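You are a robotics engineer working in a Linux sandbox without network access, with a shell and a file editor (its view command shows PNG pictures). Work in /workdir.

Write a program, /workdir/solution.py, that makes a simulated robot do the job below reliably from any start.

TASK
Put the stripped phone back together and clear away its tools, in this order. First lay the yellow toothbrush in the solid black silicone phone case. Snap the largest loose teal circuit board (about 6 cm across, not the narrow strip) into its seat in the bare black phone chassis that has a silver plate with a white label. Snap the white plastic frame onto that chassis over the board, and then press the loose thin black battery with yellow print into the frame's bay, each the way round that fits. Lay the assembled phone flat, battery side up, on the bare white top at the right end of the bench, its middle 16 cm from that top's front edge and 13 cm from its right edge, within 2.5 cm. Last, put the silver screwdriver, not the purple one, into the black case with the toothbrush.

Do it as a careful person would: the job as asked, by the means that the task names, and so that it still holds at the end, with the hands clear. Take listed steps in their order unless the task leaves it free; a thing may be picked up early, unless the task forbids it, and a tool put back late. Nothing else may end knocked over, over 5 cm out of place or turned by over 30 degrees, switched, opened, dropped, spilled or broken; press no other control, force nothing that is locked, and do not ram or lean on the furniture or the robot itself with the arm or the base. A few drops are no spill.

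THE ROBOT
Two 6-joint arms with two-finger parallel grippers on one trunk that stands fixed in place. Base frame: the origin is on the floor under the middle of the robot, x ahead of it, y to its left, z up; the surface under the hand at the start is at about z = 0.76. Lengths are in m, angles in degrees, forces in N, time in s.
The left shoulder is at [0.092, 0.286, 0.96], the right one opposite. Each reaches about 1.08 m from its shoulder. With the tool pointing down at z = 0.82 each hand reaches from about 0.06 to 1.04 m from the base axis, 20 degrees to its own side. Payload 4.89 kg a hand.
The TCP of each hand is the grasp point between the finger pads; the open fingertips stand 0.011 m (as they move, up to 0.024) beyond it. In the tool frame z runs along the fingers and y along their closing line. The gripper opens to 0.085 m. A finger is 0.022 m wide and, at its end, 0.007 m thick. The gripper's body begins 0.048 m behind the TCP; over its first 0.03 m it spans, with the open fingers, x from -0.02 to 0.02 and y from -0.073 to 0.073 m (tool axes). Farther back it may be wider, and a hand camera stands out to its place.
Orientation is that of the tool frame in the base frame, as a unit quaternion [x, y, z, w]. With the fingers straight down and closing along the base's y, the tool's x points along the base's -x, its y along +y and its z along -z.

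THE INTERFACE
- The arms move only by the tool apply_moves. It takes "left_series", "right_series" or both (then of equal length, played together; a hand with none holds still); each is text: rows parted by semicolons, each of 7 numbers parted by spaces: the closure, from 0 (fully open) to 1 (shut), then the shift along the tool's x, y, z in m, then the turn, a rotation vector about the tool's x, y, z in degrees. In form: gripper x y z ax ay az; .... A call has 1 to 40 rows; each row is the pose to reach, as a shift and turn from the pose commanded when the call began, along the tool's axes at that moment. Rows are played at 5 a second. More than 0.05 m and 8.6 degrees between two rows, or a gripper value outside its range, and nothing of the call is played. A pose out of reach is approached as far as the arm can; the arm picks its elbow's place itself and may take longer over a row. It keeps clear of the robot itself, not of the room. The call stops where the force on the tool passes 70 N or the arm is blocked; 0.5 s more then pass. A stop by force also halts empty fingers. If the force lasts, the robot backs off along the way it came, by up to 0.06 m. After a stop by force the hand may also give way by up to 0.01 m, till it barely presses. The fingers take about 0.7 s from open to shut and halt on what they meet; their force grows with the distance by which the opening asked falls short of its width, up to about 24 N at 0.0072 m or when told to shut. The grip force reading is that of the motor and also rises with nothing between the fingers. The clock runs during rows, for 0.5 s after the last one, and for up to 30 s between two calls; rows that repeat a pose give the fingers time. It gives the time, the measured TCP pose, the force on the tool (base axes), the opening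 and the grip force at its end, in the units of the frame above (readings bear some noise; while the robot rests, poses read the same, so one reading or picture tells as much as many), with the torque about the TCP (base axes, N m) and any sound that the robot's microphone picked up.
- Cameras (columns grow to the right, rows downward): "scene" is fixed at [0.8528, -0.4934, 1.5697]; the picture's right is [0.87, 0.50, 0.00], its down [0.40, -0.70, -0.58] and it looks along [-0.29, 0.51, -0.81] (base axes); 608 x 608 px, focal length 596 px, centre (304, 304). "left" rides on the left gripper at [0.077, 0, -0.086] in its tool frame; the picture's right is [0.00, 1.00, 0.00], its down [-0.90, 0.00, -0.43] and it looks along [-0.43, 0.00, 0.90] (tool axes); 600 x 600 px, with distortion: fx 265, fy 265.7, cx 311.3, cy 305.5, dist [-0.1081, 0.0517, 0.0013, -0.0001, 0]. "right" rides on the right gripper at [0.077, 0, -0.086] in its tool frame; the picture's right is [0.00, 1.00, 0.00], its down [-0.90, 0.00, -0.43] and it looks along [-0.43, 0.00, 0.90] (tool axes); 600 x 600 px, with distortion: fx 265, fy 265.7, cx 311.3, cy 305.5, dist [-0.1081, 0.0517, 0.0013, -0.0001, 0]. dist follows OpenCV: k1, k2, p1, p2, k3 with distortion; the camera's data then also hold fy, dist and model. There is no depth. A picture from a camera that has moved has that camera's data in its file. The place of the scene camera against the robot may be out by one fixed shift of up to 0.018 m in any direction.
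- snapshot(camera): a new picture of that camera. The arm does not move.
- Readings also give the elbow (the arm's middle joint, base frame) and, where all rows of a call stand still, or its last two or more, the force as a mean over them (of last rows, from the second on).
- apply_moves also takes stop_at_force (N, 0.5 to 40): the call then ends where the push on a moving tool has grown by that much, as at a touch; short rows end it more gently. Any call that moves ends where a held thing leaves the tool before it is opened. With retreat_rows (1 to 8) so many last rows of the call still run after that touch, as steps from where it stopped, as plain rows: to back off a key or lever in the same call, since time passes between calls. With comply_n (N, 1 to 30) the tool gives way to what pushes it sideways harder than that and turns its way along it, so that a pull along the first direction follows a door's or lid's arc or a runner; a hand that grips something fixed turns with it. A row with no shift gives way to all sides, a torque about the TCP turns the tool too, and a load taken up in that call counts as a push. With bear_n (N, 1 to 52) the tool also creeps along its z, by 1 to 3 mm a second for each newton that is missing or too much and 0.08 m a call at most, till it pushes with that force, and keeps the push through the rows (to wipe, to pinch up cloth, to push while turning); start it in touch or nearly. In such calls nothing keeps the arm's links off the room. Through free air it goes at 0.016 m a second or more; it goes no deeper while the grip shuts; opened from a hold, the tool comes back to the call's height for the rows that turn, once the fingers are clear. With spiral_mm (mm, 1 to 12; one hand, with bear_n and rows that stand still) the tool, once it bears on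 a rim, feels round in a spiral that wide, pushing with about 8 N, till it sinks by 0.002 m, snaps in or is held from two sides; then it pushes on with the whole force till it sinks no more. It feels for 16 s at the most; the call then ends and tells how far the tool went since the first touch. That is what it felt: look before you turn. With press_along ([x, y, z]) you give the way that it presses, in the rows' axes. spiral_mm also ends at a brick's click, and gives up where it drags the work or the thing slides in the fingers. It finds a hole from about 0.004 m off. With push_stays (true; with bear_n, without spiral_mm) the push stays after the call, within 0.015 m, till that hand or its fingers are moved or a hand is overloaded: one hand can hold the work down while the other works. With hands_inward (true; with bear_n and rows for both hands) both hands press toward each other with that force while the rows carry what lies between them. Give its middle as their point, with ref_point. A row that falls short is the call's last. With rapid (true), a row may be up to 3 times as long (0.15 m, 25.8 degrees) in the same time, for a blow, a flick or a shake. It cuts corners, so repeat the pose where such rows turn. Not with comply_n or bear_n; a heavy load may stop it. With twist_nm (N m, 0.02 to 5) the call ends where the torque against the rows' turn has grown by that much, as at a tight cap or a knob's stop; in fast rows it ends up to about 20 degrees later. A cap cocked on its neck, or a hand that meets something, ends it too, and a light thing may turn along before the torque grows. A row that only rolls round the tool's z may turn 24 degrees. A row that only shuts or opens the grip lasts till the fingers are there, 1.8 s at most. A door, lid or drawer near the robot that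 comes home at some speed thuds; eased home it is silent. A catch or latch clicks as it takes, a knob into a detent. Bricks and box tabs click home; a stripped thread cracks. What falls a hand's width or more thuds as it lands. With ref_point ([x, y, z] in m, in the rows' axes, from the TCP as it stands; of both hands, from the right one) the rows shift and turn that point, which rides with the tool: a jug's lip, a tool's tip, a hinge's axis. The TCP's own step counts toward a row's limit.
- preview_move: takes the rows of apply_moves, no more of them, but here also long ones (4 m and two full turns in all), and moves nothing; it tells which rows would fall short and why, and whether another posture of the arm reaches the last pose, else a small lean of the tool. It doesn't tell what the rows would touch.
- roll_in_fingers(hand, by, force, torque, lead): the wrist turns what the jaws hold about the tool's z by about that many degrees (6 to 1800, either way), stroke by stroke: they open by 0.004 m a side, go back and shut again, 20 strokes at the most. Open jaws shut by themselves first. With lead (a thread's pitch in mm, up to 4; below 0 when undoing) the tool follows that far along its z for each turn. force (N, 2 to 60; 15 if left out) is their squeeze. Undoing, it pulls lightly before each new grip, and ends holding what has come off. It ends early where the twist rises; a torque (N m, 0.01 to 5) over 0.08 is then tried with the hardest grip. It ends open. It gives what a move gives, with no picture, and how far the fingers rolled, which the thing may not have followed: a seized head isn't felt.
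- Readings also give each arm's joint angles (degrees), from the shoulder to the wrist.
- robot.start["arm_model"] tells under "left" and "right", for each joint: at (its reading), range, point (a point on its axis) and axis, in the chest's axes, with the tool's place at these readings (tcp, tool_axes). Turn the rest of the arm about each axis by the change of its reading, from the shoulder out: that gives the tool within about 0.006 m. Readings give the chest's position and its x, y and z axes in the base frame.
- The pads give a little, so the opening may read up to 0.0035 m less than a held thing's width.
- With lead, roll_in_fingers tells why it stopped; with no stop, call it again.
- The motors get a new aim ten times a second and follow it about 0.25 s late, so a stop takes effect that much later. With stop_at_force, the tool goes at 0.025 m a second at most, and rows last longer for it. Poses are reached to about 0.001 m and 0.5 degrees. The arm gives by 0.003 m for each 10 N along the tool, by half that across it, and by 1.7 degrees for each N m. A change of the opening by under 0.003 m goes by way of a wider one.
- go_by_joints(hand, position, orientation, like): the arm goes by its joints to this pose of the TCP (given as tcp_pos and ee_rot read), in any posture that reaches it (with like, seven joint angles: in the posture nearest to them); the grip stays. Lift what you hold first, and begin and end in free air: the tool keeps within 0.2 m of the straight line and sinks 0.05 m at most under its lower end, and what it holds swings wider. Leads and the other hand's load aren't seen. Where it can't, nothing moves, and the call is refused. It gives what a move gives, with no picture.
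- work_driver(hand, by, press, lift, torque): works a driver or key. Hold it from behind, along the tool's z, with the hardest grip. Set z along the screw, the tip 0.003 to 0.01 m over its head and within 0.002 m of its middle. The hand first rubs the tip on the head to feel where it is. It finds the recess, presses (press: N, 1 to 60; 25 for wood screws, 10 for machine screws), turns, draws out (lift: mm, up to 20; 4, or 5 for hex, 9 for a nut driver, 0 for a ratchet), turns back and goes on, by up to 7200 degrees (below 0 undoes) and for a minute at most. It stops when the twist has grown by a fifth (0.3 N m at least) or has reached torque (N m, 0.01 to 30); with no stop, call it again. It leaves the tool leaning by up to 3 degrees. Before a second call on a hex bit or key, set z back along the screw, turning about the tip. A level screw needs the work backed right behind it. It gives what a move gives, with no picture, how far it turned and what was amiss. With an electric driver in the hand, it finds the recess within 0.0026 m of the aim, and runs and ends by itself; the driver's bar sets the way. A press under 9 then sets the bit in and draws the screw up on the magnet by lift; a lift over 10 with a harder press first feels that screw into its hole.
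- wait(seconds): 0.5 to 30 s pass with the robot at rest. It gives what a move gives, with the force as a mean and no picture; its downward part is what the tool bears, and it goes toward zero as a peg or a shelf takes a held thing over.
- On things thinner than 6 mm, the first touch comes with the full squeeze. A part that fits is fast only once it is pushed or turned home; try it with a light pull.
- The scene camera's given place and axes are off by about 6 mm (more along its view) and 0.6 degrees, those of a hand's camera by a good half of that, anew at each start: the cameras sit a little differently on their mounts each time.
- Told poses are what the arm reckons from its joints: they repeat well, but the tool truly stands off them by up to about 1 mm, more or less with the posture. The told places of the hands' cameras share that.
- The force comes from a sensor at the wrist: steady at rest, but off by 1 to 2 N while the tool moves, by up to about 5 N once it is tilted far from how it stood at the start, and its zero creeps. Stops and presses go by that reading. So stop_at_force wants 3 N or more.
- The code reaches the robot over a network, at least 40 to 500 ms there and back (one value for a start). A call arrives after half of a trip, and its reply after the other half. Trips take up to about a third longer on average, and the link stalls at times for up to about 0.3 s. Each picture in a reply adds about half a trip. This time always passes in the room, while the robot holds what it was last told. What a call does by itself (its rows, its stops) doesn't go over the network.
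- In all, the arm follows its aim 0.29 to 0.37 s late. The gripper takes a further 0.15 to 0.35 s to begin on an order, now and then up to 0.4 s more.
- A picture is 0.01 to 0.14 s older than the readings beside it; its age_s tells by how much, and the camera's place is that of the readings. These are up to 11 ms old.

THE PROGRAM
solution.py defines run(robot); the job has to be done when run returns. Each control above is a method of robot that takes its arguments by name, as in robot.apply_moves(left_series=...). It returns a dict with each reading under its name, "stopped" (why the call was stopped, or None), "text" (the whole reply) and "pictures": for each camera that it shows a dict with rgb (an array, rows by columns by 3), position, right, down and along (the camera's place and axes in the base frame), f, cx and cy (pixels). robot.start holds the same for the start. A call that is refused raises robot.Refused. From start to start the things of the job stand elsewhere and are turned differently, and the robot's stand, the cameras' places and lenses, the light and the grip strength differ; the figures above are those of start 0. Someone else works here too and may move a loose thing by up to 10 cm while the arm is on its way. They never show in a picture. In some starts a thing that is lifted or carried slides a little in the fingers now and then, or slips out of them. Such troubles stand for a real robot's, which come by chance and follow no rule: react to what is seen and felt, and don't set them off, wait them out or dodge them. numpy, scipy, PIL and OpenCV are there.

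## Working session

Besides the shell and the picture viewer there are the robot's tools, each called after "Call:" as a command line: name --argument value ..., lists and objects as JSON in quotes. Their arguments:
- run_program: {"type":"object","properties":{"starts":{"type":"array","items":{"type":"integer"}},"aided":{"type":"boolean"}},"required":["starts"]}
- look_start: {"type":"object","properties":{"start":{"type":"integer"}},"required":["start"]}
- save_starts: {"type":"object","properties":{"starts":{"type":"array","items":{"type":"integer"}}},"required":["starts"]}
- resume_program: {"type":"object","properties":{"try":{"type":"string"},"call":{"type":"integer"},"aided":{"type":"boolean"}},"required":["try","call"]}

Start 0 reads:
time: 0.0
left_tcp_pos: [0.647, 0.4201, 1.0896]
left_ee_rot: [0.0, 1.0, 0.0, 0.0]
left_ft_force: [0.0, 0.0, 0.0]
left_torque: [0.0, 0.0, 0.0]
left_grip_width: 0.0853
left_finger_force: 0.1
left_joint angles: [-13.2, 11.1, 0.0, 85.5, 96.6, 90.0, -13.2]
left_elbow: [0.1419, 0.4321, 1.3769]
right_tcp_pos: [0.5396, -0.1509, 0.9898]
right_ee_rot: [0.001, 1.0, 0.0, 0.0]
right_ft_force: [0.0, 0.0, 0.0]
right_torque: [0.0, 0.0, 0.0]
right_grip_width: 0.0853
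right_finger_force: 0.1
right_joint angles: [15.2, 9.5, 0.0, 102.6, 112.1, 90.0, 15.3]
right_elbow: [0.126, -0.3951, 1.3789]
chest position: [0.0, -0.0002, 0.96]
chest axes: [[1.0, -0.0002, 0.0], [0.0002, 1.0, 0.0], [0.0, 0.0, 1.0]]
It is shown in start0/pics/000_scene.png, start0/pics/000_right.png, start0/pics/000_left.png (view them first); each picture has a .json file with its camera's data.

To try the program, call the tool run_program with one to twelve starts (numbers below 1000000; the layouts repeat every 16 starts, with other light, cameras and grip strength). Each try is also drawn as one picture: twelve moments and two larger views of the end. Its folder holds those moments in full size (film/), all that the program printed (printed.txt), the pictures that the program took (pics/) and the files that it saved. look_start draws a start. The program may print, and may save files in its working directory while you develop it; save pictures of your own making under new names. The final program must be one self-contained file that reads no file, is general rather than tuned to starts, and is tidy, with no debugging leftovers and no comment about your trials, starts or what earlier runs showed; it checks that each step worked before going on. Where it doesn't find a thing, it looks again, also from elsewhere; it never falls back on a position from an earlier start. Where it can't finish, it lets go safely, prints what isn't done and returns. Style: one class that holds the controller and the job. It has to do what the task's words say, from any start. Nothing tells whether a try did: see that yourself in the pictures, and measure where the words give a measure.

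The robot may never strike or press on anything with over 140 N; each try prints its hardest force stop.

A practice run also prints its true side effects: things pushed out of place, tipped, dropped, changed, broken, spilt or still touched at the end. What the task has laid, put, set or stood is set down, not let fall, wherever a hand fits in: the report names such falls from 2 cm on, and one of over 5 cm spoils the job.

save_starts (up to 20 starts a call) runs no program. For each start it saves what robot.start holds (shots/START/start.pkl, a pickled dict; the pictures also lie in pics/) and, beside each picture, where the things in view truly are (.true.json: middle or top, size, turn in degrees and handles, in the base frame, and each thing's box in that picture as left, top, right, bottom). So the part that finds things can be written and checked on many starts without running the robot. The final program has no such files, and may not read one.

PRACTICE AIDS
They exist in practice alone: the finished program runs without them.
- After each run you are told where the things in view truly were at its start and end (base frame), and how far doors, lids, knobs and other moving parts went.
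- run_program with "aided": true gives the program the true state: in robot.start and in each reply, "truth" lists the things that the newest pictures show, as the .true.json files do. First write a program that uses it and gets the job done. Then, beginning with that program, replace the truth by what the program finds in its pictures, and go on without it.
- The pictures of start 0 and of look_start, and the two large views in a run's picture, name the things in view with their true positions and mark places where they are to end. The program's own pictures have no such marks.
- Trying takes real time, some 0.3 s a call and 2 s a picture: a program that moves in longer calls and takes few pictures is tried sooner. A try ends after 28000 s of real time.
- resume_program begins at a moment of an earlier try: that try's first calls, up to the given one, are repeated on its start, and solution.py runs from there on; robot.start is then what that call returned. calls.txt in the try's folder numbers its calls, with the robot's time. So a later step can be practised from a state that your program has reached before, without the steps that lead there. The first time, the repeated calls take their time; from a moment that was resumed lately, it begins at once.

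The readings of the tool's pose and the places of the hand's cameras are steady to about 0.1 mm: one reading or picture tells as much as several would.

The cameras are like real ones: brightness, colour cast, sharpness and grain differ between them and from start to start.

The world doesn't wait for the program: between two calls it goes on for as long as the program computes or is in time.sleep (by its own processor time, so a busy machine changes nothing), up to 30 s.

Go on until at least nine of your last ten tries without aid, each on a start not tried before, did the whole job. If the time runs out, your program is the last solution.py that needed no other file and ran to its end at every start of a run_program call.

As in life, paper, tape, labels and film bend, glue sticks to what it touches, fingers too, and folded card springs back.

```bash
cd /workdir; ls -laR . | head -50; nproc; free -g; python3 -c "import sys, numpy, scipy, cv2; print(sys.version, numpy.__version__, scipy.__version__, cv2.__version__)"; pip list 2>/dev/null
```

```text
.:
total 16
drwxr-xr-x  4 agent agent 4096 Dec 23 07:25 .
drwxr-xr-x 22 root  root  4096 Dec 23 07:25 ..
drwxr-xr-x  2 agent agent 4096 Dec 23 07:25 pics
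drwxr-xr-x  3 agent agent 4096 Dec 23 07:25 start0

./pics:
total 8
drwxr-xr-x 2 agent agent 4096 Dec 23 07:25 .
drwxr-xr-x 4 agent agent 4096 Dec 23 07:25 ..

./start0:
total 12
drwxr-xr-x 3 agent agent 4096 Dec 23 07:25 .
drwxr-xr-x 4 agent agent 4096 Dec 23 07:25 ..
drwxr-xr-x 2 agent agent 4096 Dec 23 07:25 pics

./start0/pics:
total 1724
drwxr-xr-x 2 agent agent   4096 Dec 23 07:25 .
drwxr-xr-x 3 agent agent   4096 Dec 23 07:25 ..
-rw-r--r-- 1 agent agent    276 Jan  1  1970 000_left.json
-rw-r--r-- 1 agent agent 562652 Jan  1  1970 000_left.png
-rw-r--r-- 1 agent agent    274 Jan  1  1970 000_right.json
-rw-r--r-- 1 agent agent 538024 Jan  1  1970 000_right.png
-rw-r--r-- 1 agent agent    194 Jan  1  1970 000_scene.json
-rw-r--r-- 1 agent agent 638642 Jan  1  1970 000_scene.png
2
               total        used        free      shared  buff/cache   available
Mem:               3           0           3           0           0           3
Swap:              0           0           0
3.13.15 (main, Aug  5 2026, 12:25:43) [GCC 15.3.0] 2.3.5 1.16.1 4.12.0
```

View /workdir/start0/pics/000_scene.png

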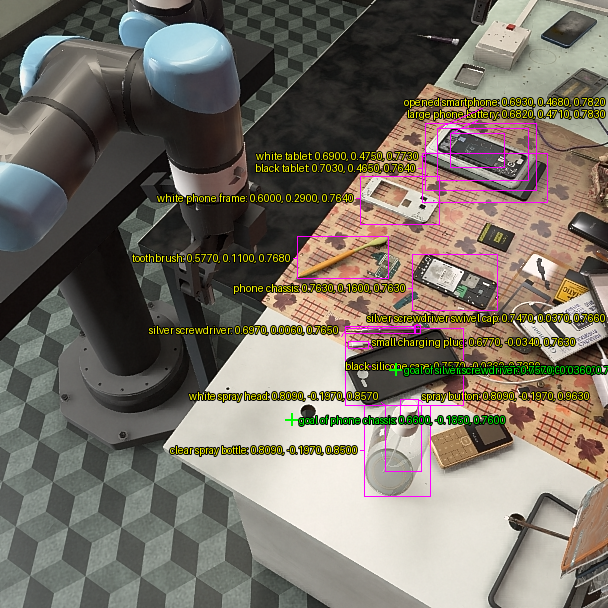

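View /workdir/start0/pics/000_right.png

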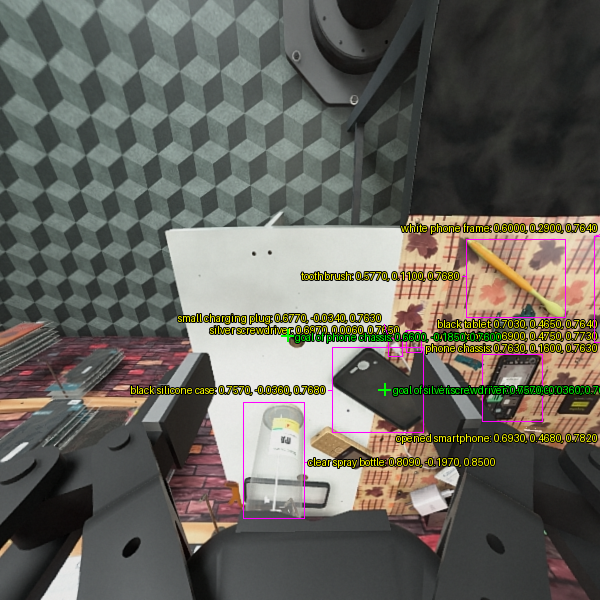

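View /workdir/start0/pics/000_left.png

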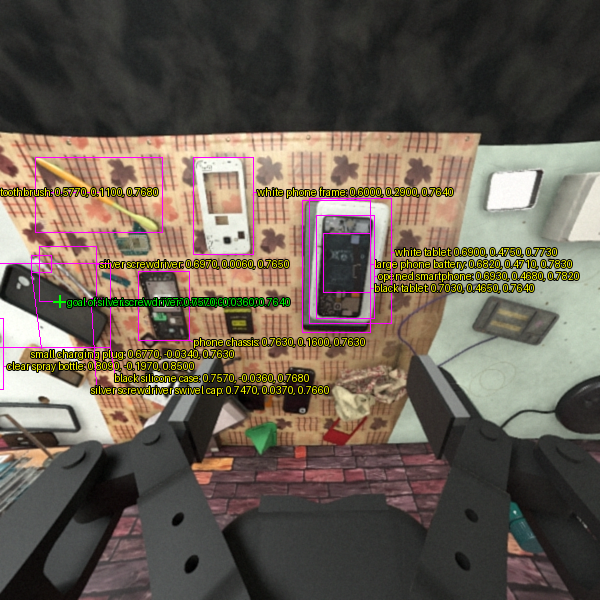

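Call:
save_starts --starts '[0,1,2,3,4,5,6,7,8,9,10,11,12,13,14,15]'

```text
shots/0: start.pkl, pics/000_scene.true.json, pics/000_right.true.json, pics/000_left.true.json
shots/1: start.pkl, pics/000_scene.true.json, pics/000_right.true.json, pics/000_left.true.json
shots/2: start.pkl, pics/000_scene.true.json, pics/000_right.true.json, pics/000_left.true.json
shots/3: start.pkl, pics/000_scene.true.json, pics/000_right.true.json, pics/000_left.true.json
shots/4: start.pkl, pics/000_scene.true.json, pics/000_right.true.json, pics/000_left.true.json
shots/5: start.pkl, pics/000_scene.true.json, pics/000_right.true.json, pics/000_left.true.json
shots/6: start.pkl, pics/000_scene.true.json, pics/000_right.true.json, pics/000_left.true.json
shots/7: start.pkl, pics/000_scene.true.json, pics/000_right.true.json, pics/000_left.true.json
shots/8: start.pkl, pics/000_scene.true.json, pics/000_right.true.json, pics/000_left.true.json
shots/9: start.pkl, pics/000_scene.true.json, pics/000_right.true.json, pics/000_left.true.json
shots/10: start.pkl, pics/000_scene.true.json, pics/000_right.true.json, pics/000_left.true.json
shots/11: start.pkl, pics/000_scene.true.json, pics/000_right.true.json, pics/000_left.true.json
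shots/12: start.pkl, pics/000_scene.true.json, pics/000_right.true.json, pics/000_left.true.json
shots/13: start.pkl, pics/000_scene.true.json, pics/000_right.true.json, pics/000_left.true.json
shots/14: start.pkl, pics/000_scene.true.json, pics/000_right.true.json, pics/000_left.true.json
shots/15: start.pkl, pics/000_scene.true.json, pics/000_right.true.json, pics/000_left.true.json
```

```bash
cd /workdir; cat start0/pics/*.json; ls -R shots | head -40
```

```text
{"position": [0.5697, 0.4201, 1.1761], "right": [0.0011, 1.0, -0.0011], "down": [0.9026, -0.0006, 0.4306], "along": [0.4306, -0.0015, -0.9026], "f": 265.0, "cx": 311.3, "cy": 305.5, "fy": 265.7, "dist": [-0.1081, 0.0517, 0.0013, -0.0001, 0], "model": "radial", "age_s": 0.135}{"position": [0.463, -0.15, 1.0747], "right": [0.0019, 1.0, -0.0005], "down": [0.9022, -0.0015, 0.4313], "along": [0.4313, -0.0012, -0.9022], "f": 265.0, "cx": 311.3, "cy": 305.5, "fy": 265.7, "dist": [-0.1081, 0.0517, 0.0013, -0.0001, 0], "model": "radial", "age_s": 0.127}{"position": [0.8528, -0.4934, 1.5697], "right": [0.8671, 0.4981, 0.0], "down": [0.404, -0.7032, -0.585], "along": [-0.2914, 0.5073, -0.811], "f": 596.2, "cx": 304.0, "cy": 304.0, "age_s": 0.13}shots:
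0
1
10
11
12
13
14
15
2
3
4
5
6
7
8
9

shots/0:
pics
start.pkl

shots/0/pics:
000_left.json
000_left.png
000_left.true.json
000_right.json
000_right.png
000_right.true.json
000_scene.json
000_scene.png
000_scene.true.json

shots/1:
pics
start.pkl

shots/1/pics:
000_left.json
000_left.png
```

```bash
cd /workdir; cat shots/0/pics/000_scene.true.json; echo; cat shots/0/pics/000_left.true.json; echo; python3 -c "
import pickle
d=pickle.load(open('shots/0/start.pkl','rb'))
for k,v in d.items():
    if k=='pictures':
        for c,p in v.items(): print(c,{a:(b if a!='rgb' else b.shape) for a,b in p.items()})
    else: print(k,':',v)
"
```

```text
{"time_s": 0.0, "things": [{"name": "toothbrush", "centre": [0.577, 0.11, 0.768], "size": [0.18, 0.014, 0.015], "yaw": 57.0, "tilt": 0, "foot_top_z": [0.76, 0.775], "box": [297, 236, 388, 278]}, {"name": "black silicone case", "top": [0.757, -0.036, 0.764], "size": [0.072, 0.152], "yaw": 140.0}, {"name": "phone chassis", "centre": [0.763, 0.16, 0.763], "size": [0.064, 0.132, 0.006], "yaw": -91.0, "tilt": 0, "foot_top_z": [0.76, 0.766], "box": [412, 254, 497, 310]}, {"name": "white side top", "top": [0.66, -0.185, 0.76], "size": [0.25, 0.27], "yaw": -90.0}, {"name": "silver screwdriver", "centre": [0.697, 0.006, 0.765], "size": [0.008, 0.008, 0.11], "yaw": -63.0, "tilt": 89, "foot_top_z": [0.758, 0.771], "box": [345, 326, 415, 333]}, {"name": "spray button", "centre": [0.809, -0.197, 0.963], "handles": [[0.809, -0.197, 0.971]], "moves": "slides", "axis": [0.0, 0.0, -1.0], "now": -0.0, "shut_open": [0.0, 0.005], "box": [400, 399, 418, 421]}, {"name": "white spray head", "centre": [0.809, -0.197, 0.857], "size": [0.032, 0.032, 0.186], "yaw": -90.0, "tilt": 0, "foot_top_z": [0.764, 0.95], "box": [385, 405, 421, 471]}, {"name": "small charging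 plug", "centre": [0.677, -0.034, 0.763], "size": [0.01, 0.006, 0.017], "yaw": 123.0, "tilt": 90, "foot_top_z": [0.76, 0.766], "box": [348, 341, 368, 348]}, {"name": "clear spray bottle", "centre": [0.809, -0.197, 0.85], "size": [0.067, 0.065, 0.181], "yaw": -90.0, "tilt": 0, "foot_top_z": [0.76, 0.941], "box": [364, 405, 430, 496]}, {"name": "large phone battery", "centre": [0.682, 0.471, 0.783], "size": [0.062, 0.088, 0.005], "yaw": -94.0, "tilt": 0, "foot_top_z": [0.781, 0.785], "box": [450, 133, 504, 167]}, {"name": "opened smartphone", "centre": [0.693, 0.468, 0.782], "size": [0.074, 0.163, 0.008], "yaw": -94.0, "tilt": 0, "foot_top_z": [0.778, 0.786], "box": [437, 128, 528, 180]}, {"name": "white tablet", "centre": [0.69, 0.475, 0.773], "size": [0.109, 0.197, 0.01], "yaw": -95.0, "tilt": 0, "foot_top_z": [0.768, 0.778], "box": [425, 123, 536, 190]}, {"name": "black silicone case", "centre": [0.757, -0.036, 0.768], "size": [0.083, 0.166, 0.01], "yaw": 140.0, "tilt": 2, "foot_top_z": [0.76, 0.776], "box": [345, 328, 463, 405]}, {"name": "black tablet", "centre": [0.703, 0.465, 0.764], "size": [0.118, 0.219, 0.008], "yaw": -93.0, "tilt": 0, "foot_top_z": [0.76, 0.768], "box": [422, 153, 547, 202]}, {"name": "white phone frame", "centre": [0.6, 0.29, 0.764], "size": [0.069, 0.138, 0.008], "yaw": -90.0, "tilt": 0, "foot_top_z": [0.76, 0.768], "box": [360, 176, 439, 224]}, {"name": "silver screwdriver swivel cap", "centre": [0.747, 0.037, 0.766], "moves": "turns", "axis": [0.85, 0.52, 0.02], "pivot": [0.735, 0.029, 0.766], "now": -0.0, "shut_open": [0.0, 360.0], "box": [414, 325, 420, 333]}]}
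{"time_s": 0.0, "things": [{"name": "toothbrush", "centre": [0.577, 0.11, 0.768], "size": [0.18, 0.014, 0.015], "yaw": 57.0, "tilt": 0, "foot_top_z": [0.76, 0.775], "box": [35, 157, 162, 232]}, {"name": "black silicone case", "top": [0.757, -0.036, 0.764], "size": [0.072, 0.152], "yaw": 140.0}, {"name": "phone chassis", "centre": [0.763, 0.16, 0.763], "size": [0.064, 0.132, 0.006], "yaw": -91.0, "tilt": 0, "foot_top_z": [0.76, 0.766], "box": [138, 271, 189, 340]}, {"name": "white side top", "top": [0.66, -0.185, 0.76], "size": [0.25, 0.27], "yaw": -90.0}, {"name": "silver screwdriver", "centre": [0.697, 0.006, 0.765], "size": [0.008, 0.008, 0.11], "yaw": -63.0, "tilt": 89, "foot_top_z": [0.758, 0.771], "box": [39, 246, 96, 301]}, {"name": "spray button", "centre": [0.809, -0.197, 0.963], "handles": [[0.809, -0.197, 0.971]], "moves": "slides", "axis": [0.0, 0.0, -1.0], "now": -0.0, "shut_open": [0.0, 0.005]}, {"name": "white spray head", "centre": [0.809, -0.197, 0.857], "size": [0.032, 0.032, 0.186], "yaw": -90.0, "tilt": 0, "foot_top_z": [0.764, 0.95]}, {"name": "small charging plug", "centre": [0.677, -0.034, 0.763], "size": [0.01, 0.006, 0.017], "yaw": 123.0, "tilt": 90, "foot_top_z": [0.76, 0.766], "box": [31, 255, 51, 272]}, {"name": "clear spray bottle", "centre": [0.809, -0.197, 0.85], "size": [0.067, 0.065, 0.181], "yaw": -90.0, "tilt": 0, "foot_top_z": [0.76, 0.941], "box": [-104, 318, 3, 389]}, {"name": "large phone battery", "centre": [0.682, 0.471, 0.783], "size": [0.062, 0.088, 0.005], "yaw": -94.0, "tilt": 0, "foot_top_z": [0.781, 0.785], "box": [323, 233, 370, 292]}, {"name": "opened smartphone", "centre": [0.693, 0.468, 0.782], "size": [0.074, 0.163, 0.008], "yaw": -94.0, "tilt": 0, "foot_top_z": [0.778, 0.786], "box": [316, 215, 374, 318]}, {"name": "white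 tablet", "centre": [0.69, 0.475, 0.773], "size": [0.109, 0.197, 0.01], "yaw": -95.0, "tilt": 0, "foot_top_z": [0.768, 0.778], "box": [309, 198, 391, 323]}, {"name": "black silicone case", "centre": [0.757, -0.036, 0.768], "size": [0.083, 0.166, 0.01], "yaw": 140.0, "tilt": 2, "foot_top_z": [0.76, 0.776], "box": [-3, 263, 110, 347]}, {"name": "black tablet", "centre": [0.703, 0.465, 0.764], "size": [0.118, 0.219, 0.008], "yaw": -93.0, "tilt": 0, "foot_top_z": [0.76, 0.768], "box": [302, 200, 370, 332]}, {"name": "white phone frame", "centre": [0.6, 0.29, 0.764], "size": [0.069, 0.138, 0.008], "yaw": -90.0, "tilt": 0, "foot_top_z": [0.76, 0.768], "box": [193, 157, 253, 254]}, {"name": "silver screwdriver swivel cap", "centre": [0.747, 0.037, 0.766], "moves": "turns", "axis": [0.85, 0.52, 0.02], "pivot": [0.735, 0.029, 0.766], "now": -0.0, "shut_open": [0.0, 360.0], "box": [91, 298, 101, 305]}]}
stopped : None
text : time: 0.0
left_tcp_pos: [0.647, 0.4201, 1.0896]
left_ee_rot: [0.0, 1.0, 0.0, 0.0]
left_ft_force: [0.0, 0.0, 0.0]
left_torque: [0.0, 0.0, 0.0]
left_grip_width: 0.0853
left_finger_force: 0.1
left_joint angles: [-13.2, 11.1, 0.0, 85.5, 96.6, 90.0, -13.2]
left_elbow: [0.1419, 0.4321, 1.3769]
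right_tcp_pos: [0.5396, -0.1509, 0.9898]
right_ee_rot: [0.001, 1.0, 0.0, 0.0]
right_ft_force: [0.0, 0.0, 0.0]
right_torque: [0.0, 0.0, 0.0]
right_grip_width: 0.0853
right_finger_force: 0.1
right_joint angles: [15.2, 9.5, 0.0, 102.6, 112.1, 90.0, 15.3]
right_elbow: [0.126, -0.3951, 1.3789]
chest position: [0.0, -0.0002, 0.96]
chest axes: [[1.0, -0.0002, 0.0], [0.0002, 1.0, 0.0], [0.0, 0.0, 1.0]]
time : 0.0
left_tcp_pos : [0.647, 0.4201, 1.0896]
left_ee_rot : [0.0, 1.0, 0.0, 0.0]
left_ft_force : [0.0, 0.0, 0.0]
left_torque : [0.0, 0.0, 0.0]
left_grip_width : 0.0853
left_finger_force : 0.1
left_joint angles : [-13.2, 11.1, 0.0, 85.5, 96.6, 90.0, -13.2]
left_elbow : [0.1419, 0.4321, 1.3769]
right_tcp_pos : [0.5396, -0.1509, 0.9898]
right_ee_rot : [0.001, 1.0, 0.0, 0.0]
right_ft_force : [0.0, 0.0, 0.0]
right_torque : [0.0, 0.0, 0.0]
right_grip_width : 0.0853
right_finger_force : 0.1
right_joint angles : [15.2, 9.5, 0.0, 102.6, 112.1, 90.0, 15.3]
right_elbow : [0.126, -0.3951, 1.3789]
chest position : [0.0, -0.0002, 0.96]
chest axes : [[1.0, -0.0002, 0.0], [0.0002, 1.0, 0.0], [0.0, 0.0, 1.0]]
scene {'position': array([ 0.8528, -0.4934,  1.5697]), 'right': array([0.8671, 0.4981, 0.    ]), 'down': array([ 0.404 , -0.7032, -0.585 ]), 'along': array([-0.2914,  0.5073, -0.811 ]), 'f': 596.2, 'cx': 304.0, 'cy': 304.0, 'age_s': 0.13, 'rgb': (608, 608, 3)}
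right {'position': array([ 0.463 , -0.15  ,  1.0747]), 'right': array([ 1.9e-03,  1.0e+00, -5.0e-04]), 'down': array([ 0.9022, -0.0015,  0.4313]), 'along': array([ 0.4313, -0.0012, -0.9022]), 'f': 265.0, 'cx': 311.3, 'cy': 305.5, 'fy': 265.7, 'dist': array([-1.081e-01,  5.170e-02,  1.300e-03, -1.000e-04,  0.000e+00]), 'model': 'radial', 'age_s': 0.127, 'rgb': (600, 600, 3)}
left {'position': array([0.5697, 0.4201, 1.1761]), 'right': array([ 0.0011,  1.    , -0.0011]), 'down': array([ 9.026e-01, -6.000e-04,  4.306e-01]), 'along': array([ 0.4306, -0.0015, -0.9026]), 'f': 265.0, 'cx': 311.3, 'cy': 305.5, 'fy': 265.7, 'dist': array([-1.081e-01,  5.170e-02,  1.300e-03, -1.000e-04,  0.000e+00]), 'model': 'radial', 'age_s': 0.135, 'rgb': (600, 600, 3)}
arm_model : {'left': {'at': [-13.21, 11.14, 0.0, 85.48, 96.59, 90.0, -13.23], 'range': [[-170.0, 170.0], [-95.0, 112.0], [0.0, 0.0], [2.0, 164.0], [-66.0, 273.0], [-170.0, 170.0], [-175.0, 175.0]], 'point': [[0.06, 0.42, 0.0], [0.0915, 0.2857, 0.0], [0.0915, 0.2857, 0.0], [0.1415, 0.432, 0.417], [0.5206, 0.5209, 0.3718], [0.5497, 0.3973, 0.3718], [0.647, 0.4202, 0.2718]], 'axis': [[0.0, 0.0, -1.0], [-0.2286, 0.9735, 0.0], [0.0, 0.0, 0.0], [-0.2286, 0.9735, 0.0], [0.2286, -0.9735, 0.0], [0.9735, 0.2286, -0.0004], [0.0004, 0.0001, 1.0]], 'slides': [False, False, False, False, False, False, False], 'tcp': [0.6469, 0.4202, 0.1297], 'tool_axes': [[-1.0, 0.0004, 0.0004], [0.0004, 1.0, -0.0001], [-0.0004, -0.0001, -1.0]]}, 'right': {'at': [15.2, 9.51, 0.0, 102.57, 112.09, 89.99, 15.26], 'range': [[-170.0, 170.0], [-95.0, 112.0], [0.0, 0.0], [2.0, 164.0], [-66.0, 273.0], [-170.0, 170.0], [-175.0, 175.0]], 'point': [[0.06, -0.42, 0.0], [0.0238, -0.2868, 0.0], [0.0238, -0.2868, 0.0], [0.1259, -0.3948, 0.4192], [0.4765, -0.2996, 0.2718], [0.4432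, -0.177, 0.2718], [0.5397, -0.1508, 0.1719]], 'axis': [[0.0, 0.0, 1.0], [-0.2622, 0.965, 0.0], [0.0, 0.0, 0.0], [-0.2622, 0.965, 0.0], [0.2622, -0.965, 0.0], [-0.965, -0.2622, -0.0002], [0.0001, 0.0003, -1.0]], 'slides': [False, False, False, False, False, False, False], 'tcp': [0.5397, -0.1508, 0.0298], 'tool_axes': [[-1.0, 0.0012, -0.0001], [0.0012, 1.0, 0.0003], [0.0001, 0.0003, -1.0]]}}
```

View /workdir/shots/0/pics/000_scene.png

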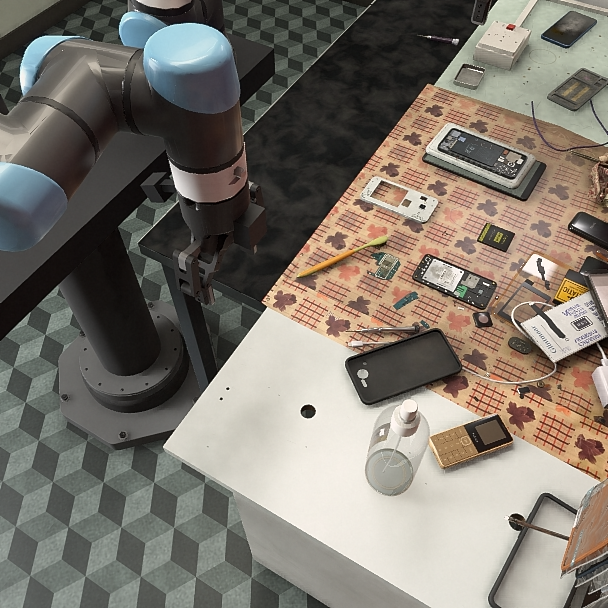

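```bash
cd /workdir; mkdir -p dev; cat > dev/truths.py <<'E'
import json,glob,pickle,numpy as np
for s in range(16):
    d=pickle.load(open(f'shots/{s}/start.pkl','rb'))
    seen={}
    for c in ['scene','left','right']:
        for t in json.load(open(f'shots/{s}/pics/000_{c}.true.json'))['things']:
            k=t['name']+('(top)' if 'top' in t else '')
            seen[k]=t
    print('---',s,d['left_tcp_pos'],d['right_tcp_pos'],d['chest position'],d['pictures']['scene']['position'],d['pictures']['scene']['f'],d['pictures']['left']['f'],d['pictures']['right']['f'])
    for k,t in seen.items():
        if any(w in k for w in ['spray b','head','tablet','large','opened','swivel']) and 'bottle' not in k: continue
        print('   ',k,t.get('centre',t.get('top')),t.get('size') if s==0 else '',t.get('yaw'),t.get('tilt'),t.get('foot_top_z'))
E
python3 dev/truths.py
python3 -c "
from PIL import Image
for k in range(2):
    W=Image.new('RGB',(4*460,2*500))
    for i in range(8):
        im=Image.open(f'shots/{k*8+i}/pics/000_scene.png').crop((148,60,608,560))
        W.paste(im,((i%4)*460,(i//4)*500))
    W.save(f'dev/m{k}.png')
"
```

```text
--- 0 [0.647, 0.4201, 1.0896] [0.5396, -0.1509, 0.9898] [0.0, -0.0002, 0.96] [ 0.8528 -0.4934  1.5697] 596.2 265.0 265.0
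    toothbrush [0.577, 0.11, 0.768] [0.18, 0.014, 0.015] 57.0 0 [0.76, 0.775]
    black silicone case(top) [0.757, -0.036, 0.764] [0.072, 0.152] 140.0 None None
    phone chassis [0.763, 0.16, 0.763] [0.064, 0.132, 0.006] -91.0 0 [0.76, 0.766]
    white side top(top) [0.66, -0.185, 0.76] [0.25, 0.27] -90.0 None None
    silver screwdriver [0.697, 0.006, 0.765] [0.008, 0.008, 0.11] -63.0 89 [0.758, 0.771]
    small charging plug [0.677, -0.034, 0.763] [0.01, 0.006, 0.017] 123.0 90 [0.76, 0.766]
    clear spray bottle [0.809, -0.197, 0.85] [0.067, 0.065, 0.181] -90.0 0 [0.76, 0.941]
    black silicone case [0.757, -0.036, 0.768] [0.083, 0.166, 0.01] 140.0 2 [0.76, 0.776]
    white phone frame [0.6, 0.29, 0.764] [0.069, 0.138, 0.008] -90.0 0 [0.76, 0.768]
--- 1 [0.672, 0.369, 1.0012] [0.5969, -0.1983, 0.9902] [-0.0, 0.0001, 0.96] [ 0.9665 -0.4987  1.5518] 598.6 265.0 265.0
    toothbrush [0.466, 0.069, 0.768]  30.0 0 [0.76, 0.775]
    black silicone case(top) [0.757, -0.086, 0.764]  140.0 None None
    phone chassis [0.75, 0.165, 0.763]  -91.0 0 [0.76, 0.766]
    white side top(top) [0.66, -0.235, 0.76]  -90.0 None None
    silver screwdriver [0.697, -0.044, 0.765]  -63.0 89 [0.758, 0.771]
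    clear spray bottle [0.809, -0.247, 0.85]  -90.0 0 [0.76, 0.941]
    small charging plug [0.677, -0.084, 0.763]  123.0 90 [0.76, 0.766]
    white phone frame [0.6, 0.24, 0.764]  -90.0 0 [0.76, 0.768]
    phone battery [0.79, 0.24, 0.762]  -90.0 0 [0.76, 0.765]
    black silicone case [0.757, -0.086, 0.768]  140.0 2 [0.76, 0.776]
--- 2 [0.6892, 0.375, 1.0702] [0.5407, -0.1473, 0.9863] [-0.0001, 0.0001, 0.9599] [0.153  0.6911 1.3719] 620.9 265.0 265.0
    toothbrush [0.521, 0.047, 0.768]  -135.0 0 [0.76, 0.775]
    black silicone case(top) [0.807, -0.086, 0.764]  140.0 None None
    phone chassis [0.797, 0.149, 0.763]  -91.0 0 [0.76, 0.766]
    white side top(top) [0.71, -0.235, 0.76]  -90.0 None None
    silver screwdriver [0.747, -0.044, 0.765]  -63.0 89 [0.758, 0.771]
    small charging plug [0.727, -0.084, 0.763]  123.0 90 [0.76, 0.766]
    white phone frame [0.65, 0.24, 0.764]  -90.0 0 [0.76, 0.768]
    black silicone case [0.807, -0.086, 0.768]  140.0 2 [0.76, 0.776]
    main circuit board [0.691, 0.081, 0.761]  -91.0 0 [0.76, 0.762]
    charging port board [0.759, 0.033, 0.761]  -112.0 0 [0.76, 0.762]
--- 3 [0.63, 0.3146, 0.9974] [0.5406, -0.1484, 1.0541] [-0.0002, 0.0001, 0.96] [ 0.9267 -0.464   1.6378] 580.0 265.0 265.0
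    toothbrush [0.636, 0.092, 0.768]  -144.0 0 [0.76, 0.775]
    black silicone case(top) [0.857, -0.086, 0.764]  140.0 None None
    phone chassis [0.848, 0.137, 0.763]  -91.0 0 [0.76, 0.766]
    white side top(top) [0.76, -0.235, 0.76]  -90.0 None None
    silver screwdriver [0.797, -0.044, 0.765]  -63.0 89 [0.758, 0.771]
    white phone frame [0.7, 0.24, 0.764]  -90.0 0 [0.76, 0.768]
    main circuit board [0.741, 0.081, 0.761]  -91.0 0 [0.76, 0.762]
    phone battery [0.89, 0.24, 0.762]  -90.0 0 [0.76, 0.765]
    small charging plug [0.777, -0.084, 0.763]  123.0 90 [0.76, 0.766]
    charging port board [0.809, 0.033, 0.761]  -112.0 0 [0.76, 0.762]
--- 4 [0.5125, 0.2269, 1.03] [0.5242, -0.1986, 1.0098] [0.0, -0.0001, 0.96] [ 0.9658 -0.6705  1.3992] 632.5 265.0 265.0
    toothbrush [0.556, -0.055, 0.768]  -17.0 0 [0.76, 0.775]
    black silicone case(top) [0.807, -0.086, 0.764]  140.0 None None
    phone chassis [0.813, 0.11, 0.763]  -91.0 0 [0.76, 0.766]
    white side top(top) [0.71, -0.235, 0.76]  -90.0 None None
    silver screwdriver [0.747, -0.044, 0.765]  -63.0 89 [0.758, 0.771]
    white phone frame [0.65, 0.24, 0.764]  -90.0 0 [0.76, 0.768]
    small charging plug [0.727, -0.084, 0.763]  123.0 90 [0.76, 0.766]
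    main circuit board [0.691, 0.081, 0.761]  -91.0 0 [0.76, 0.762]
    clear spray bottle [0.859, -0.247, 0.85]  -90.0 0 [0.76, 0.941]
    black silicone case [0.807, -0.086, 0.768]  140.0 2 [0.76, 0.776]
--- 5 [0.6753, 0.3877, 0.9992] [0.5342, -0.1696, 1.0439] [0.0, -0.0, 0.9599] [ 0.904  -0.5296  1.5882] 589.7 265.0 265.0
    toothbrush [0.579, -0.024, 0.768]  19.0 0 [0.76, 0.775]
    black silicone case(top) [0.807, -0.086, 0.764]  140.0 None None
    phone chassis [0.793, 0.119, 0.763]  -91.0 0 [0.76, 0.766]
    white side top(top) [0.71, -0.235, 0.76]  -90.0 None None
    silver screwdriver [0.747, -0.044, 0.765]  -63.0 89 [0.758, 0.771]
    white phone frame [0.65, 0.24, 0.764]  -90.0 0 [0.76, 0.768]
    phone battery [0.84, 0.24, 0.762]  -90.0 0 [0.76, 0.765]
    small charging plug [0.727, -0.084, 0.763]  123.0 90 [0.76, 0.766]
    steel screw tray [0.625, 0.67, 0.766]  -86.0 0 [0.76, 0.772]
    purple wire [0.874, 0.606, 0.762]  None None None
--- 6 [0.6201, 0.3612, 1.0807] [0.6079, -0.2271, 1.0767] [0.0001, -0.0001, 0.96] [0.8899 0.6202 1.5217] 695.1 265.0 265.0
    toothbrush [0.656, 0.022, 0.768]  -91.0 0 [0.76, 0.775]
    black silicone case(top) [0.857, -0.036, 0.764]  140.0 None None
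    phone chassis [0.79, 0.203, 0.763]  -91.0 0 [0.76, 0.766]
    white side top(top) [0.76, -0.185, 0.76]  -90.0 None None
    silver screwdriver [0.797, 0.006, 0.765]  -63.0 89 [0.758, 0.771]
    white phone frame [0.7, 0.29, 0.764]  -90.0 0 [0.76, 0.768]
    clear spray bottle [0.909, -0.197, 0.85]  -90.0 0 [0.76, 0.941]
    small charging plug [0.777, -0.034, 0.763]  123.0 90 [0.76, 0.766]
    main circuit board [0.741, 0.131, 0.761]  -91.0 0 [0.76, 0.762]
    phone battery [0.89, 0.29, 0.762]  -90.0 0 [0.76, 0.765]
--- 7 [0.6406, 0.298, 1.0128] [0.525, -0.1946, 1.0432] [0.0, -0.0, 0.96] [ 0.707  -0.7109  1.4062] 696.0 265.0 265.0
    toothbrush [0.635, 0.188, 0.768]  167.0 0 [0.76, 0.775]
    black silicone case(top) [0.857, -0.036, 0.764]  140.0 None None
    phone chassis [0.848, 0.182, 0.763]  -91.0 0 [0.76, 0.766]
    white side top(top) [0.76, -0.185, 0.76]  -90.0 None None
    silver screwdriver [0.797, 0.006, 0.765]  -63.0 89 [0.758, 0.771]
    white phone frame [0.7, 0.29, 0.764]  -90.0 0 [0.76, 0.768]
    main circuit board [0.741, 0.131, 0.761]  -91.0 0 [0.76, 0.762]
    phone battery [0.89, 0.29, 0.762]  -90.0 0 [0.76, 0.765]
    charging port board [0.809, 0.083, 0.761]  -112.0 0 [0.76, 0.762]
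    small charging plug [0.777, -0.034, 0.763]  123.0 90 [0.76, 0.766]
--- 8 [0.6369, 0.3359, 1.0575] [0.6937, -0.2728, 1.0372] [-0.0001, 0.0001, 0.96] [ 0.2738 -0.7023  1.3718] 588.7 265.0 265.0
    toothbrush [0.593, 0.029, 0.768]  -133.0 0 [0.76, 0.775]
    black silicone case(top) [0.857, -0.086, 0.764]  140.0 None None
    phone chassis [0.863, 0.11, 0.763]  -91.0 0 [0.76, 0.766]
    white side top(top) [0.76, -0.235, 0.76]  -90.0 None None
    silver screwdriver [0.797, -0.044, 0.765]  -63.0 89 [0.758, 0.771]
    clear spray bottle [0.909, -0.247, 0.85]  -90.0 0 [0.76, 0.941]
    white phone frame [0.7, 0.24, 0.764]  -90.0 0 [0.76, 0.768]
    small charging plug [0.777, -0.084, 0.763]  123.0 90 [0.76, 0.766]
    black silicone case [0.857, -0.086, 0.768]  140.0 2 [0.76, 0.776]
    phone star key [0.946, -0.176, 0.772]  None None None
--- 9 [0.7266, 0.3415, 1.0036] [0.6137, -0.1977, 1.0754] [-0.0001, -0.0, 0.9599] [1.0666 0.2941 1.6565] 714.9 265.0 265.0
    toothbrush [0.584, -0.005, 0.768]  9.0 0 [0.76, 0.775]
    black silicone case(top) [0.857, -0.086, 0.764]  140.0 None None
    phone chassis [0.624, 0.134, 0.763]  -91.0 0 [0.76, 0.766]
    white side top(top) [0.76, -0.235, 0.76]  -90.0 None None
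    silver screwdriver [0.797, -0.044, 0.765]  -63.0 89 [0.758, 0.771]
    white phone frame [0.7, 0.24, 0.764]  -90.0 0 [0.76, 0.768]
    phone battery [0.89, 0.24, 0.762]  -90.0 0 [0.76, 0.765]
    main circuit board [0.741, 0.081, 0.761]  -91.0 0 [0.76, 0.762]
    sensor flex strip [0.975, 0.223, 0.762]  -66.0 0 [0.761, 0.762]
    small charging plug [0.777, -0.084, 0.763]  123.0 90 [0.76, 0.766]
--- 10 [0.6199, 0.2824, 1.0897] [0.6817, -0.2486, 1.0518] [-0.0001, -0.0001, 0.96] [1.0399 0.3998 1.5805] 679.7 265.0 265.0
    toothbrush [0.578, 0.121, 0.768]  -109.0 0 [0.76, 0.775]
    black silicone case(top) [0.857, -0.136, 0.764]  140.0 None None
    phone chassis [0.778, 0.104, 0.763]  -91.0 0 [0.76, 0.766]
    white side top(top) [0.76, -0.285, 0.76]  -90.0 None None
    silver screwdriver [0.797, -0.094, 0.765]  -63.0 89 [0.758, 0.771]
    clear spray bottle [0.909, -0.297, 0.85]  -90.0 0 [0.76, 0.941]
    small charging plug [0.777, -0.134, 0.763]  123.0 90 [0.76, 0.766]
    white phone frame [0.7, 0.19, 0.764]  -90.0 0 [0.76, 0.768]
    black silicone case [0.856, -0.136, 0.768]  140.0 2 [0.76, 0.776]
--- 11 [0.5896, 0.336, 1.0705] [0.6869, -0.2839, 1.0393] [-0.0002, -0.0001, 0.96] [0.976  0.3624 1.6147] 669.8 265.0 265.0
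    toothbrush [0.486, -0.015, 0.768]  -168.0 0 [0.76, 0.775]
    black silicone case(top) [0.757, -0.086, 0.764]  140.0 None None
    phone chassis [0.763, 0.11, 0.763]  -91.0 0 [0.76, 0.766]
    white side top(top) [0.66, -0.235, 0.76]  -90.0 None None
    silver screwdriver [0.697, -0.044, 0.765]  -63.0 89 [0.758, 0.771]
    clear spray bottle [0.809, -0.247, 0.85]  -90.0 0 [0.76, 0.941]
    white phone frame [0.6, 0.24, 0.764]  -90.0 0 [0.76, 0.768]
    phone star key [0.846, -0.176, 0.772]  None None None
    phone zero key [0.857, -0.186, 0.772]  None None None
    phone seven key [0.852, -0.169, 0.772]  None None None
    phone hash key [0.868, -0.195, 0.772]  None None None
--- 12 [0.6312, 0.2121, 1.0252] [0.7242, -0.3307, 0.998] [-0.0001, -0.0002, 0.9599] [0.9868 0.6071 1.3333] 629.8 265.0 265.0
    toothbrush [0.671, -0.046, 0.768]  -102.0 0 [0.76, 0.775]
    black silicone case(top) [0.857, -0.086, 0.764]  140.0 None None
    phone chassis [0.767, 0.151, 0.763]  -91.0 0 [0.76, 0.766]
    white side top(top) [0.76, -0.235, 0.76]  -90.0 None None
    silver screwdriver [0.797, -0.044, 0.765]  -63.0 89 [0.758, 0.771]
    clear spray bottle [0.909, -0.247, 0.85]  -90.0 0 [0.76, 0.941]
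    white phone frame [0.7, 0.24, 0.764]  -90.0 0 [0.76, 0.768]
    main circuit board [0.741, 0.081, 0.761]  -91.0 0 [0.76, 0.762]
    small charging plug [0.777, -0.084, 0.763]  123.0 90 [0.76, 0.766]
    phone star key [0.946, -0.176, 0.772]  None None None
    phone zero key [0.957, -0.186, 0.772]  None None None
    phone seven key [0.952, -0.169, 0.772]  None None None
    phone hash key [0.968, -0.195, 0.772]  None None None
--- 13 [0.5851, 0.4224, 1.0042] [0.6742, -0.2582, 1.0337] [-0.0001, 0.0, 0.9604] [0.7511 0.7961 1.3848] 789.0 265.0 265.0
    toothbrush [0.579, 0.107, 0.768]  89.0 0 [0.76, 0.775]
    black silicone case(top) [0.757, -0.036, 0.764]  140.0 None None
    phone chassis [0.756, 0.205, 0.763]  -91.0 0 [0.76, 0.766]
    white side top(top) [0.66, -0.185, 0.76]  -90.0 None None
    silver screwdriver [0.697, 0.006, 0.765]  -63.0 89 [0.758, 0.771]
    clear spray bottle [0.809, -0.197, 0.85]  -90.0 0 [0.76, 0.941]
    white phone frame [0.6, 0.29, 0.764]  -90.0 0 [0.76, 0.768]
    phone star key [0.846, -0.126, 0.772]  None None None
    phone zero key [0.857, -0.136, 0.772]  None None None
    phone battery [0.79, 0.29, 0.762]  -90.0 0 [0.76, 0.765]
--- 14 [0.6448, 0.2681, 1.0638] [0.5243, -0.1982, 1.0902] [-0.0, -0.0, 0.96] [ 0.9802 -0.6094  1.4626] 608.5 265.0 265.0
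    toothbrush [0.548, 0.02, 0.768]  -81.0 0 [0.76, 0.775]
    black silicone case(top) [0.807, -0.086, 0.764]  141.0 None None
    phone chassis [0.812, 0.11, 0.763]  -90.0 0 [0.76, 0.766]
    white side top(top) [0.71, -0.235, 0.76]  -90.0 None None
    silver screwdriver [0.747, -0.044, 0.765]  -63.0 89 [0.758, 0.771]
    white phone frame [0.65, 0.24, 0.764]  -90.0 0 [0.76, 0.768]
    main circuit board [0.691, 0.082, 0.761]  -91.0 0 [0.76, 0.762]
    phone battery [0.84, 0.24, 0.762]  -90.0 0 [0.76, 0.765]
    charging port board [0.759, 0.033, 0.761]  -112.0 0 [0.76, 0.762]
    small charging plug [0.727, -0.084, 0.763]  123.0 90 [0.76, 0.766]
--- 15 [0.5594, 0.283, 1.0952] [0.7136, -0.3386, 1.0203] [0.0001, 0.0001, 0.96] [ 1.048  -0.5352  1.533 ] 554.6 265.0 265.0
    toothbrush [0.54, 0.108, 0.768]  14.0 0 [0.76, 0.775]
    black silicone case(top) [0.807, -0.136, 0.764]  140.0 None None
    phone chassis [0.813, 0.06, 0.763]  -91.0 0 [0.76, 0.766]
    white side top(top) [0.71, -0.285, 0.76]  -90.0 None None
    silver screwdriver [0.747, -0.094, 0.765]  -63.0 89 [0.758, 0.771]
    clear spray bottle [0.859, -0.297, 0.85]  -90.0 0 [0.76, 0.941]
    phone star key [0.896, -0.226, 0.772]  None None None
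    small charging plug [0.727, -0.134, 0.763]  123.0 90 [0.76, 0.766]
    phone zero key [0.907, -0.236, 0.772]  None None None
    phone seven key [0.902, -0.219, 0.772]  None None None
    phone hash key [0.918, -0.245, 0.772]  None None None
    phone eight key [0.913, -0.229, 0.772]  None None None
    black silicone case [0.806, -0.136, 0.768]  140.0 2 [0.76, 0.776]
    phone four key [0.908, -0.212, 0.772]  None None None
```

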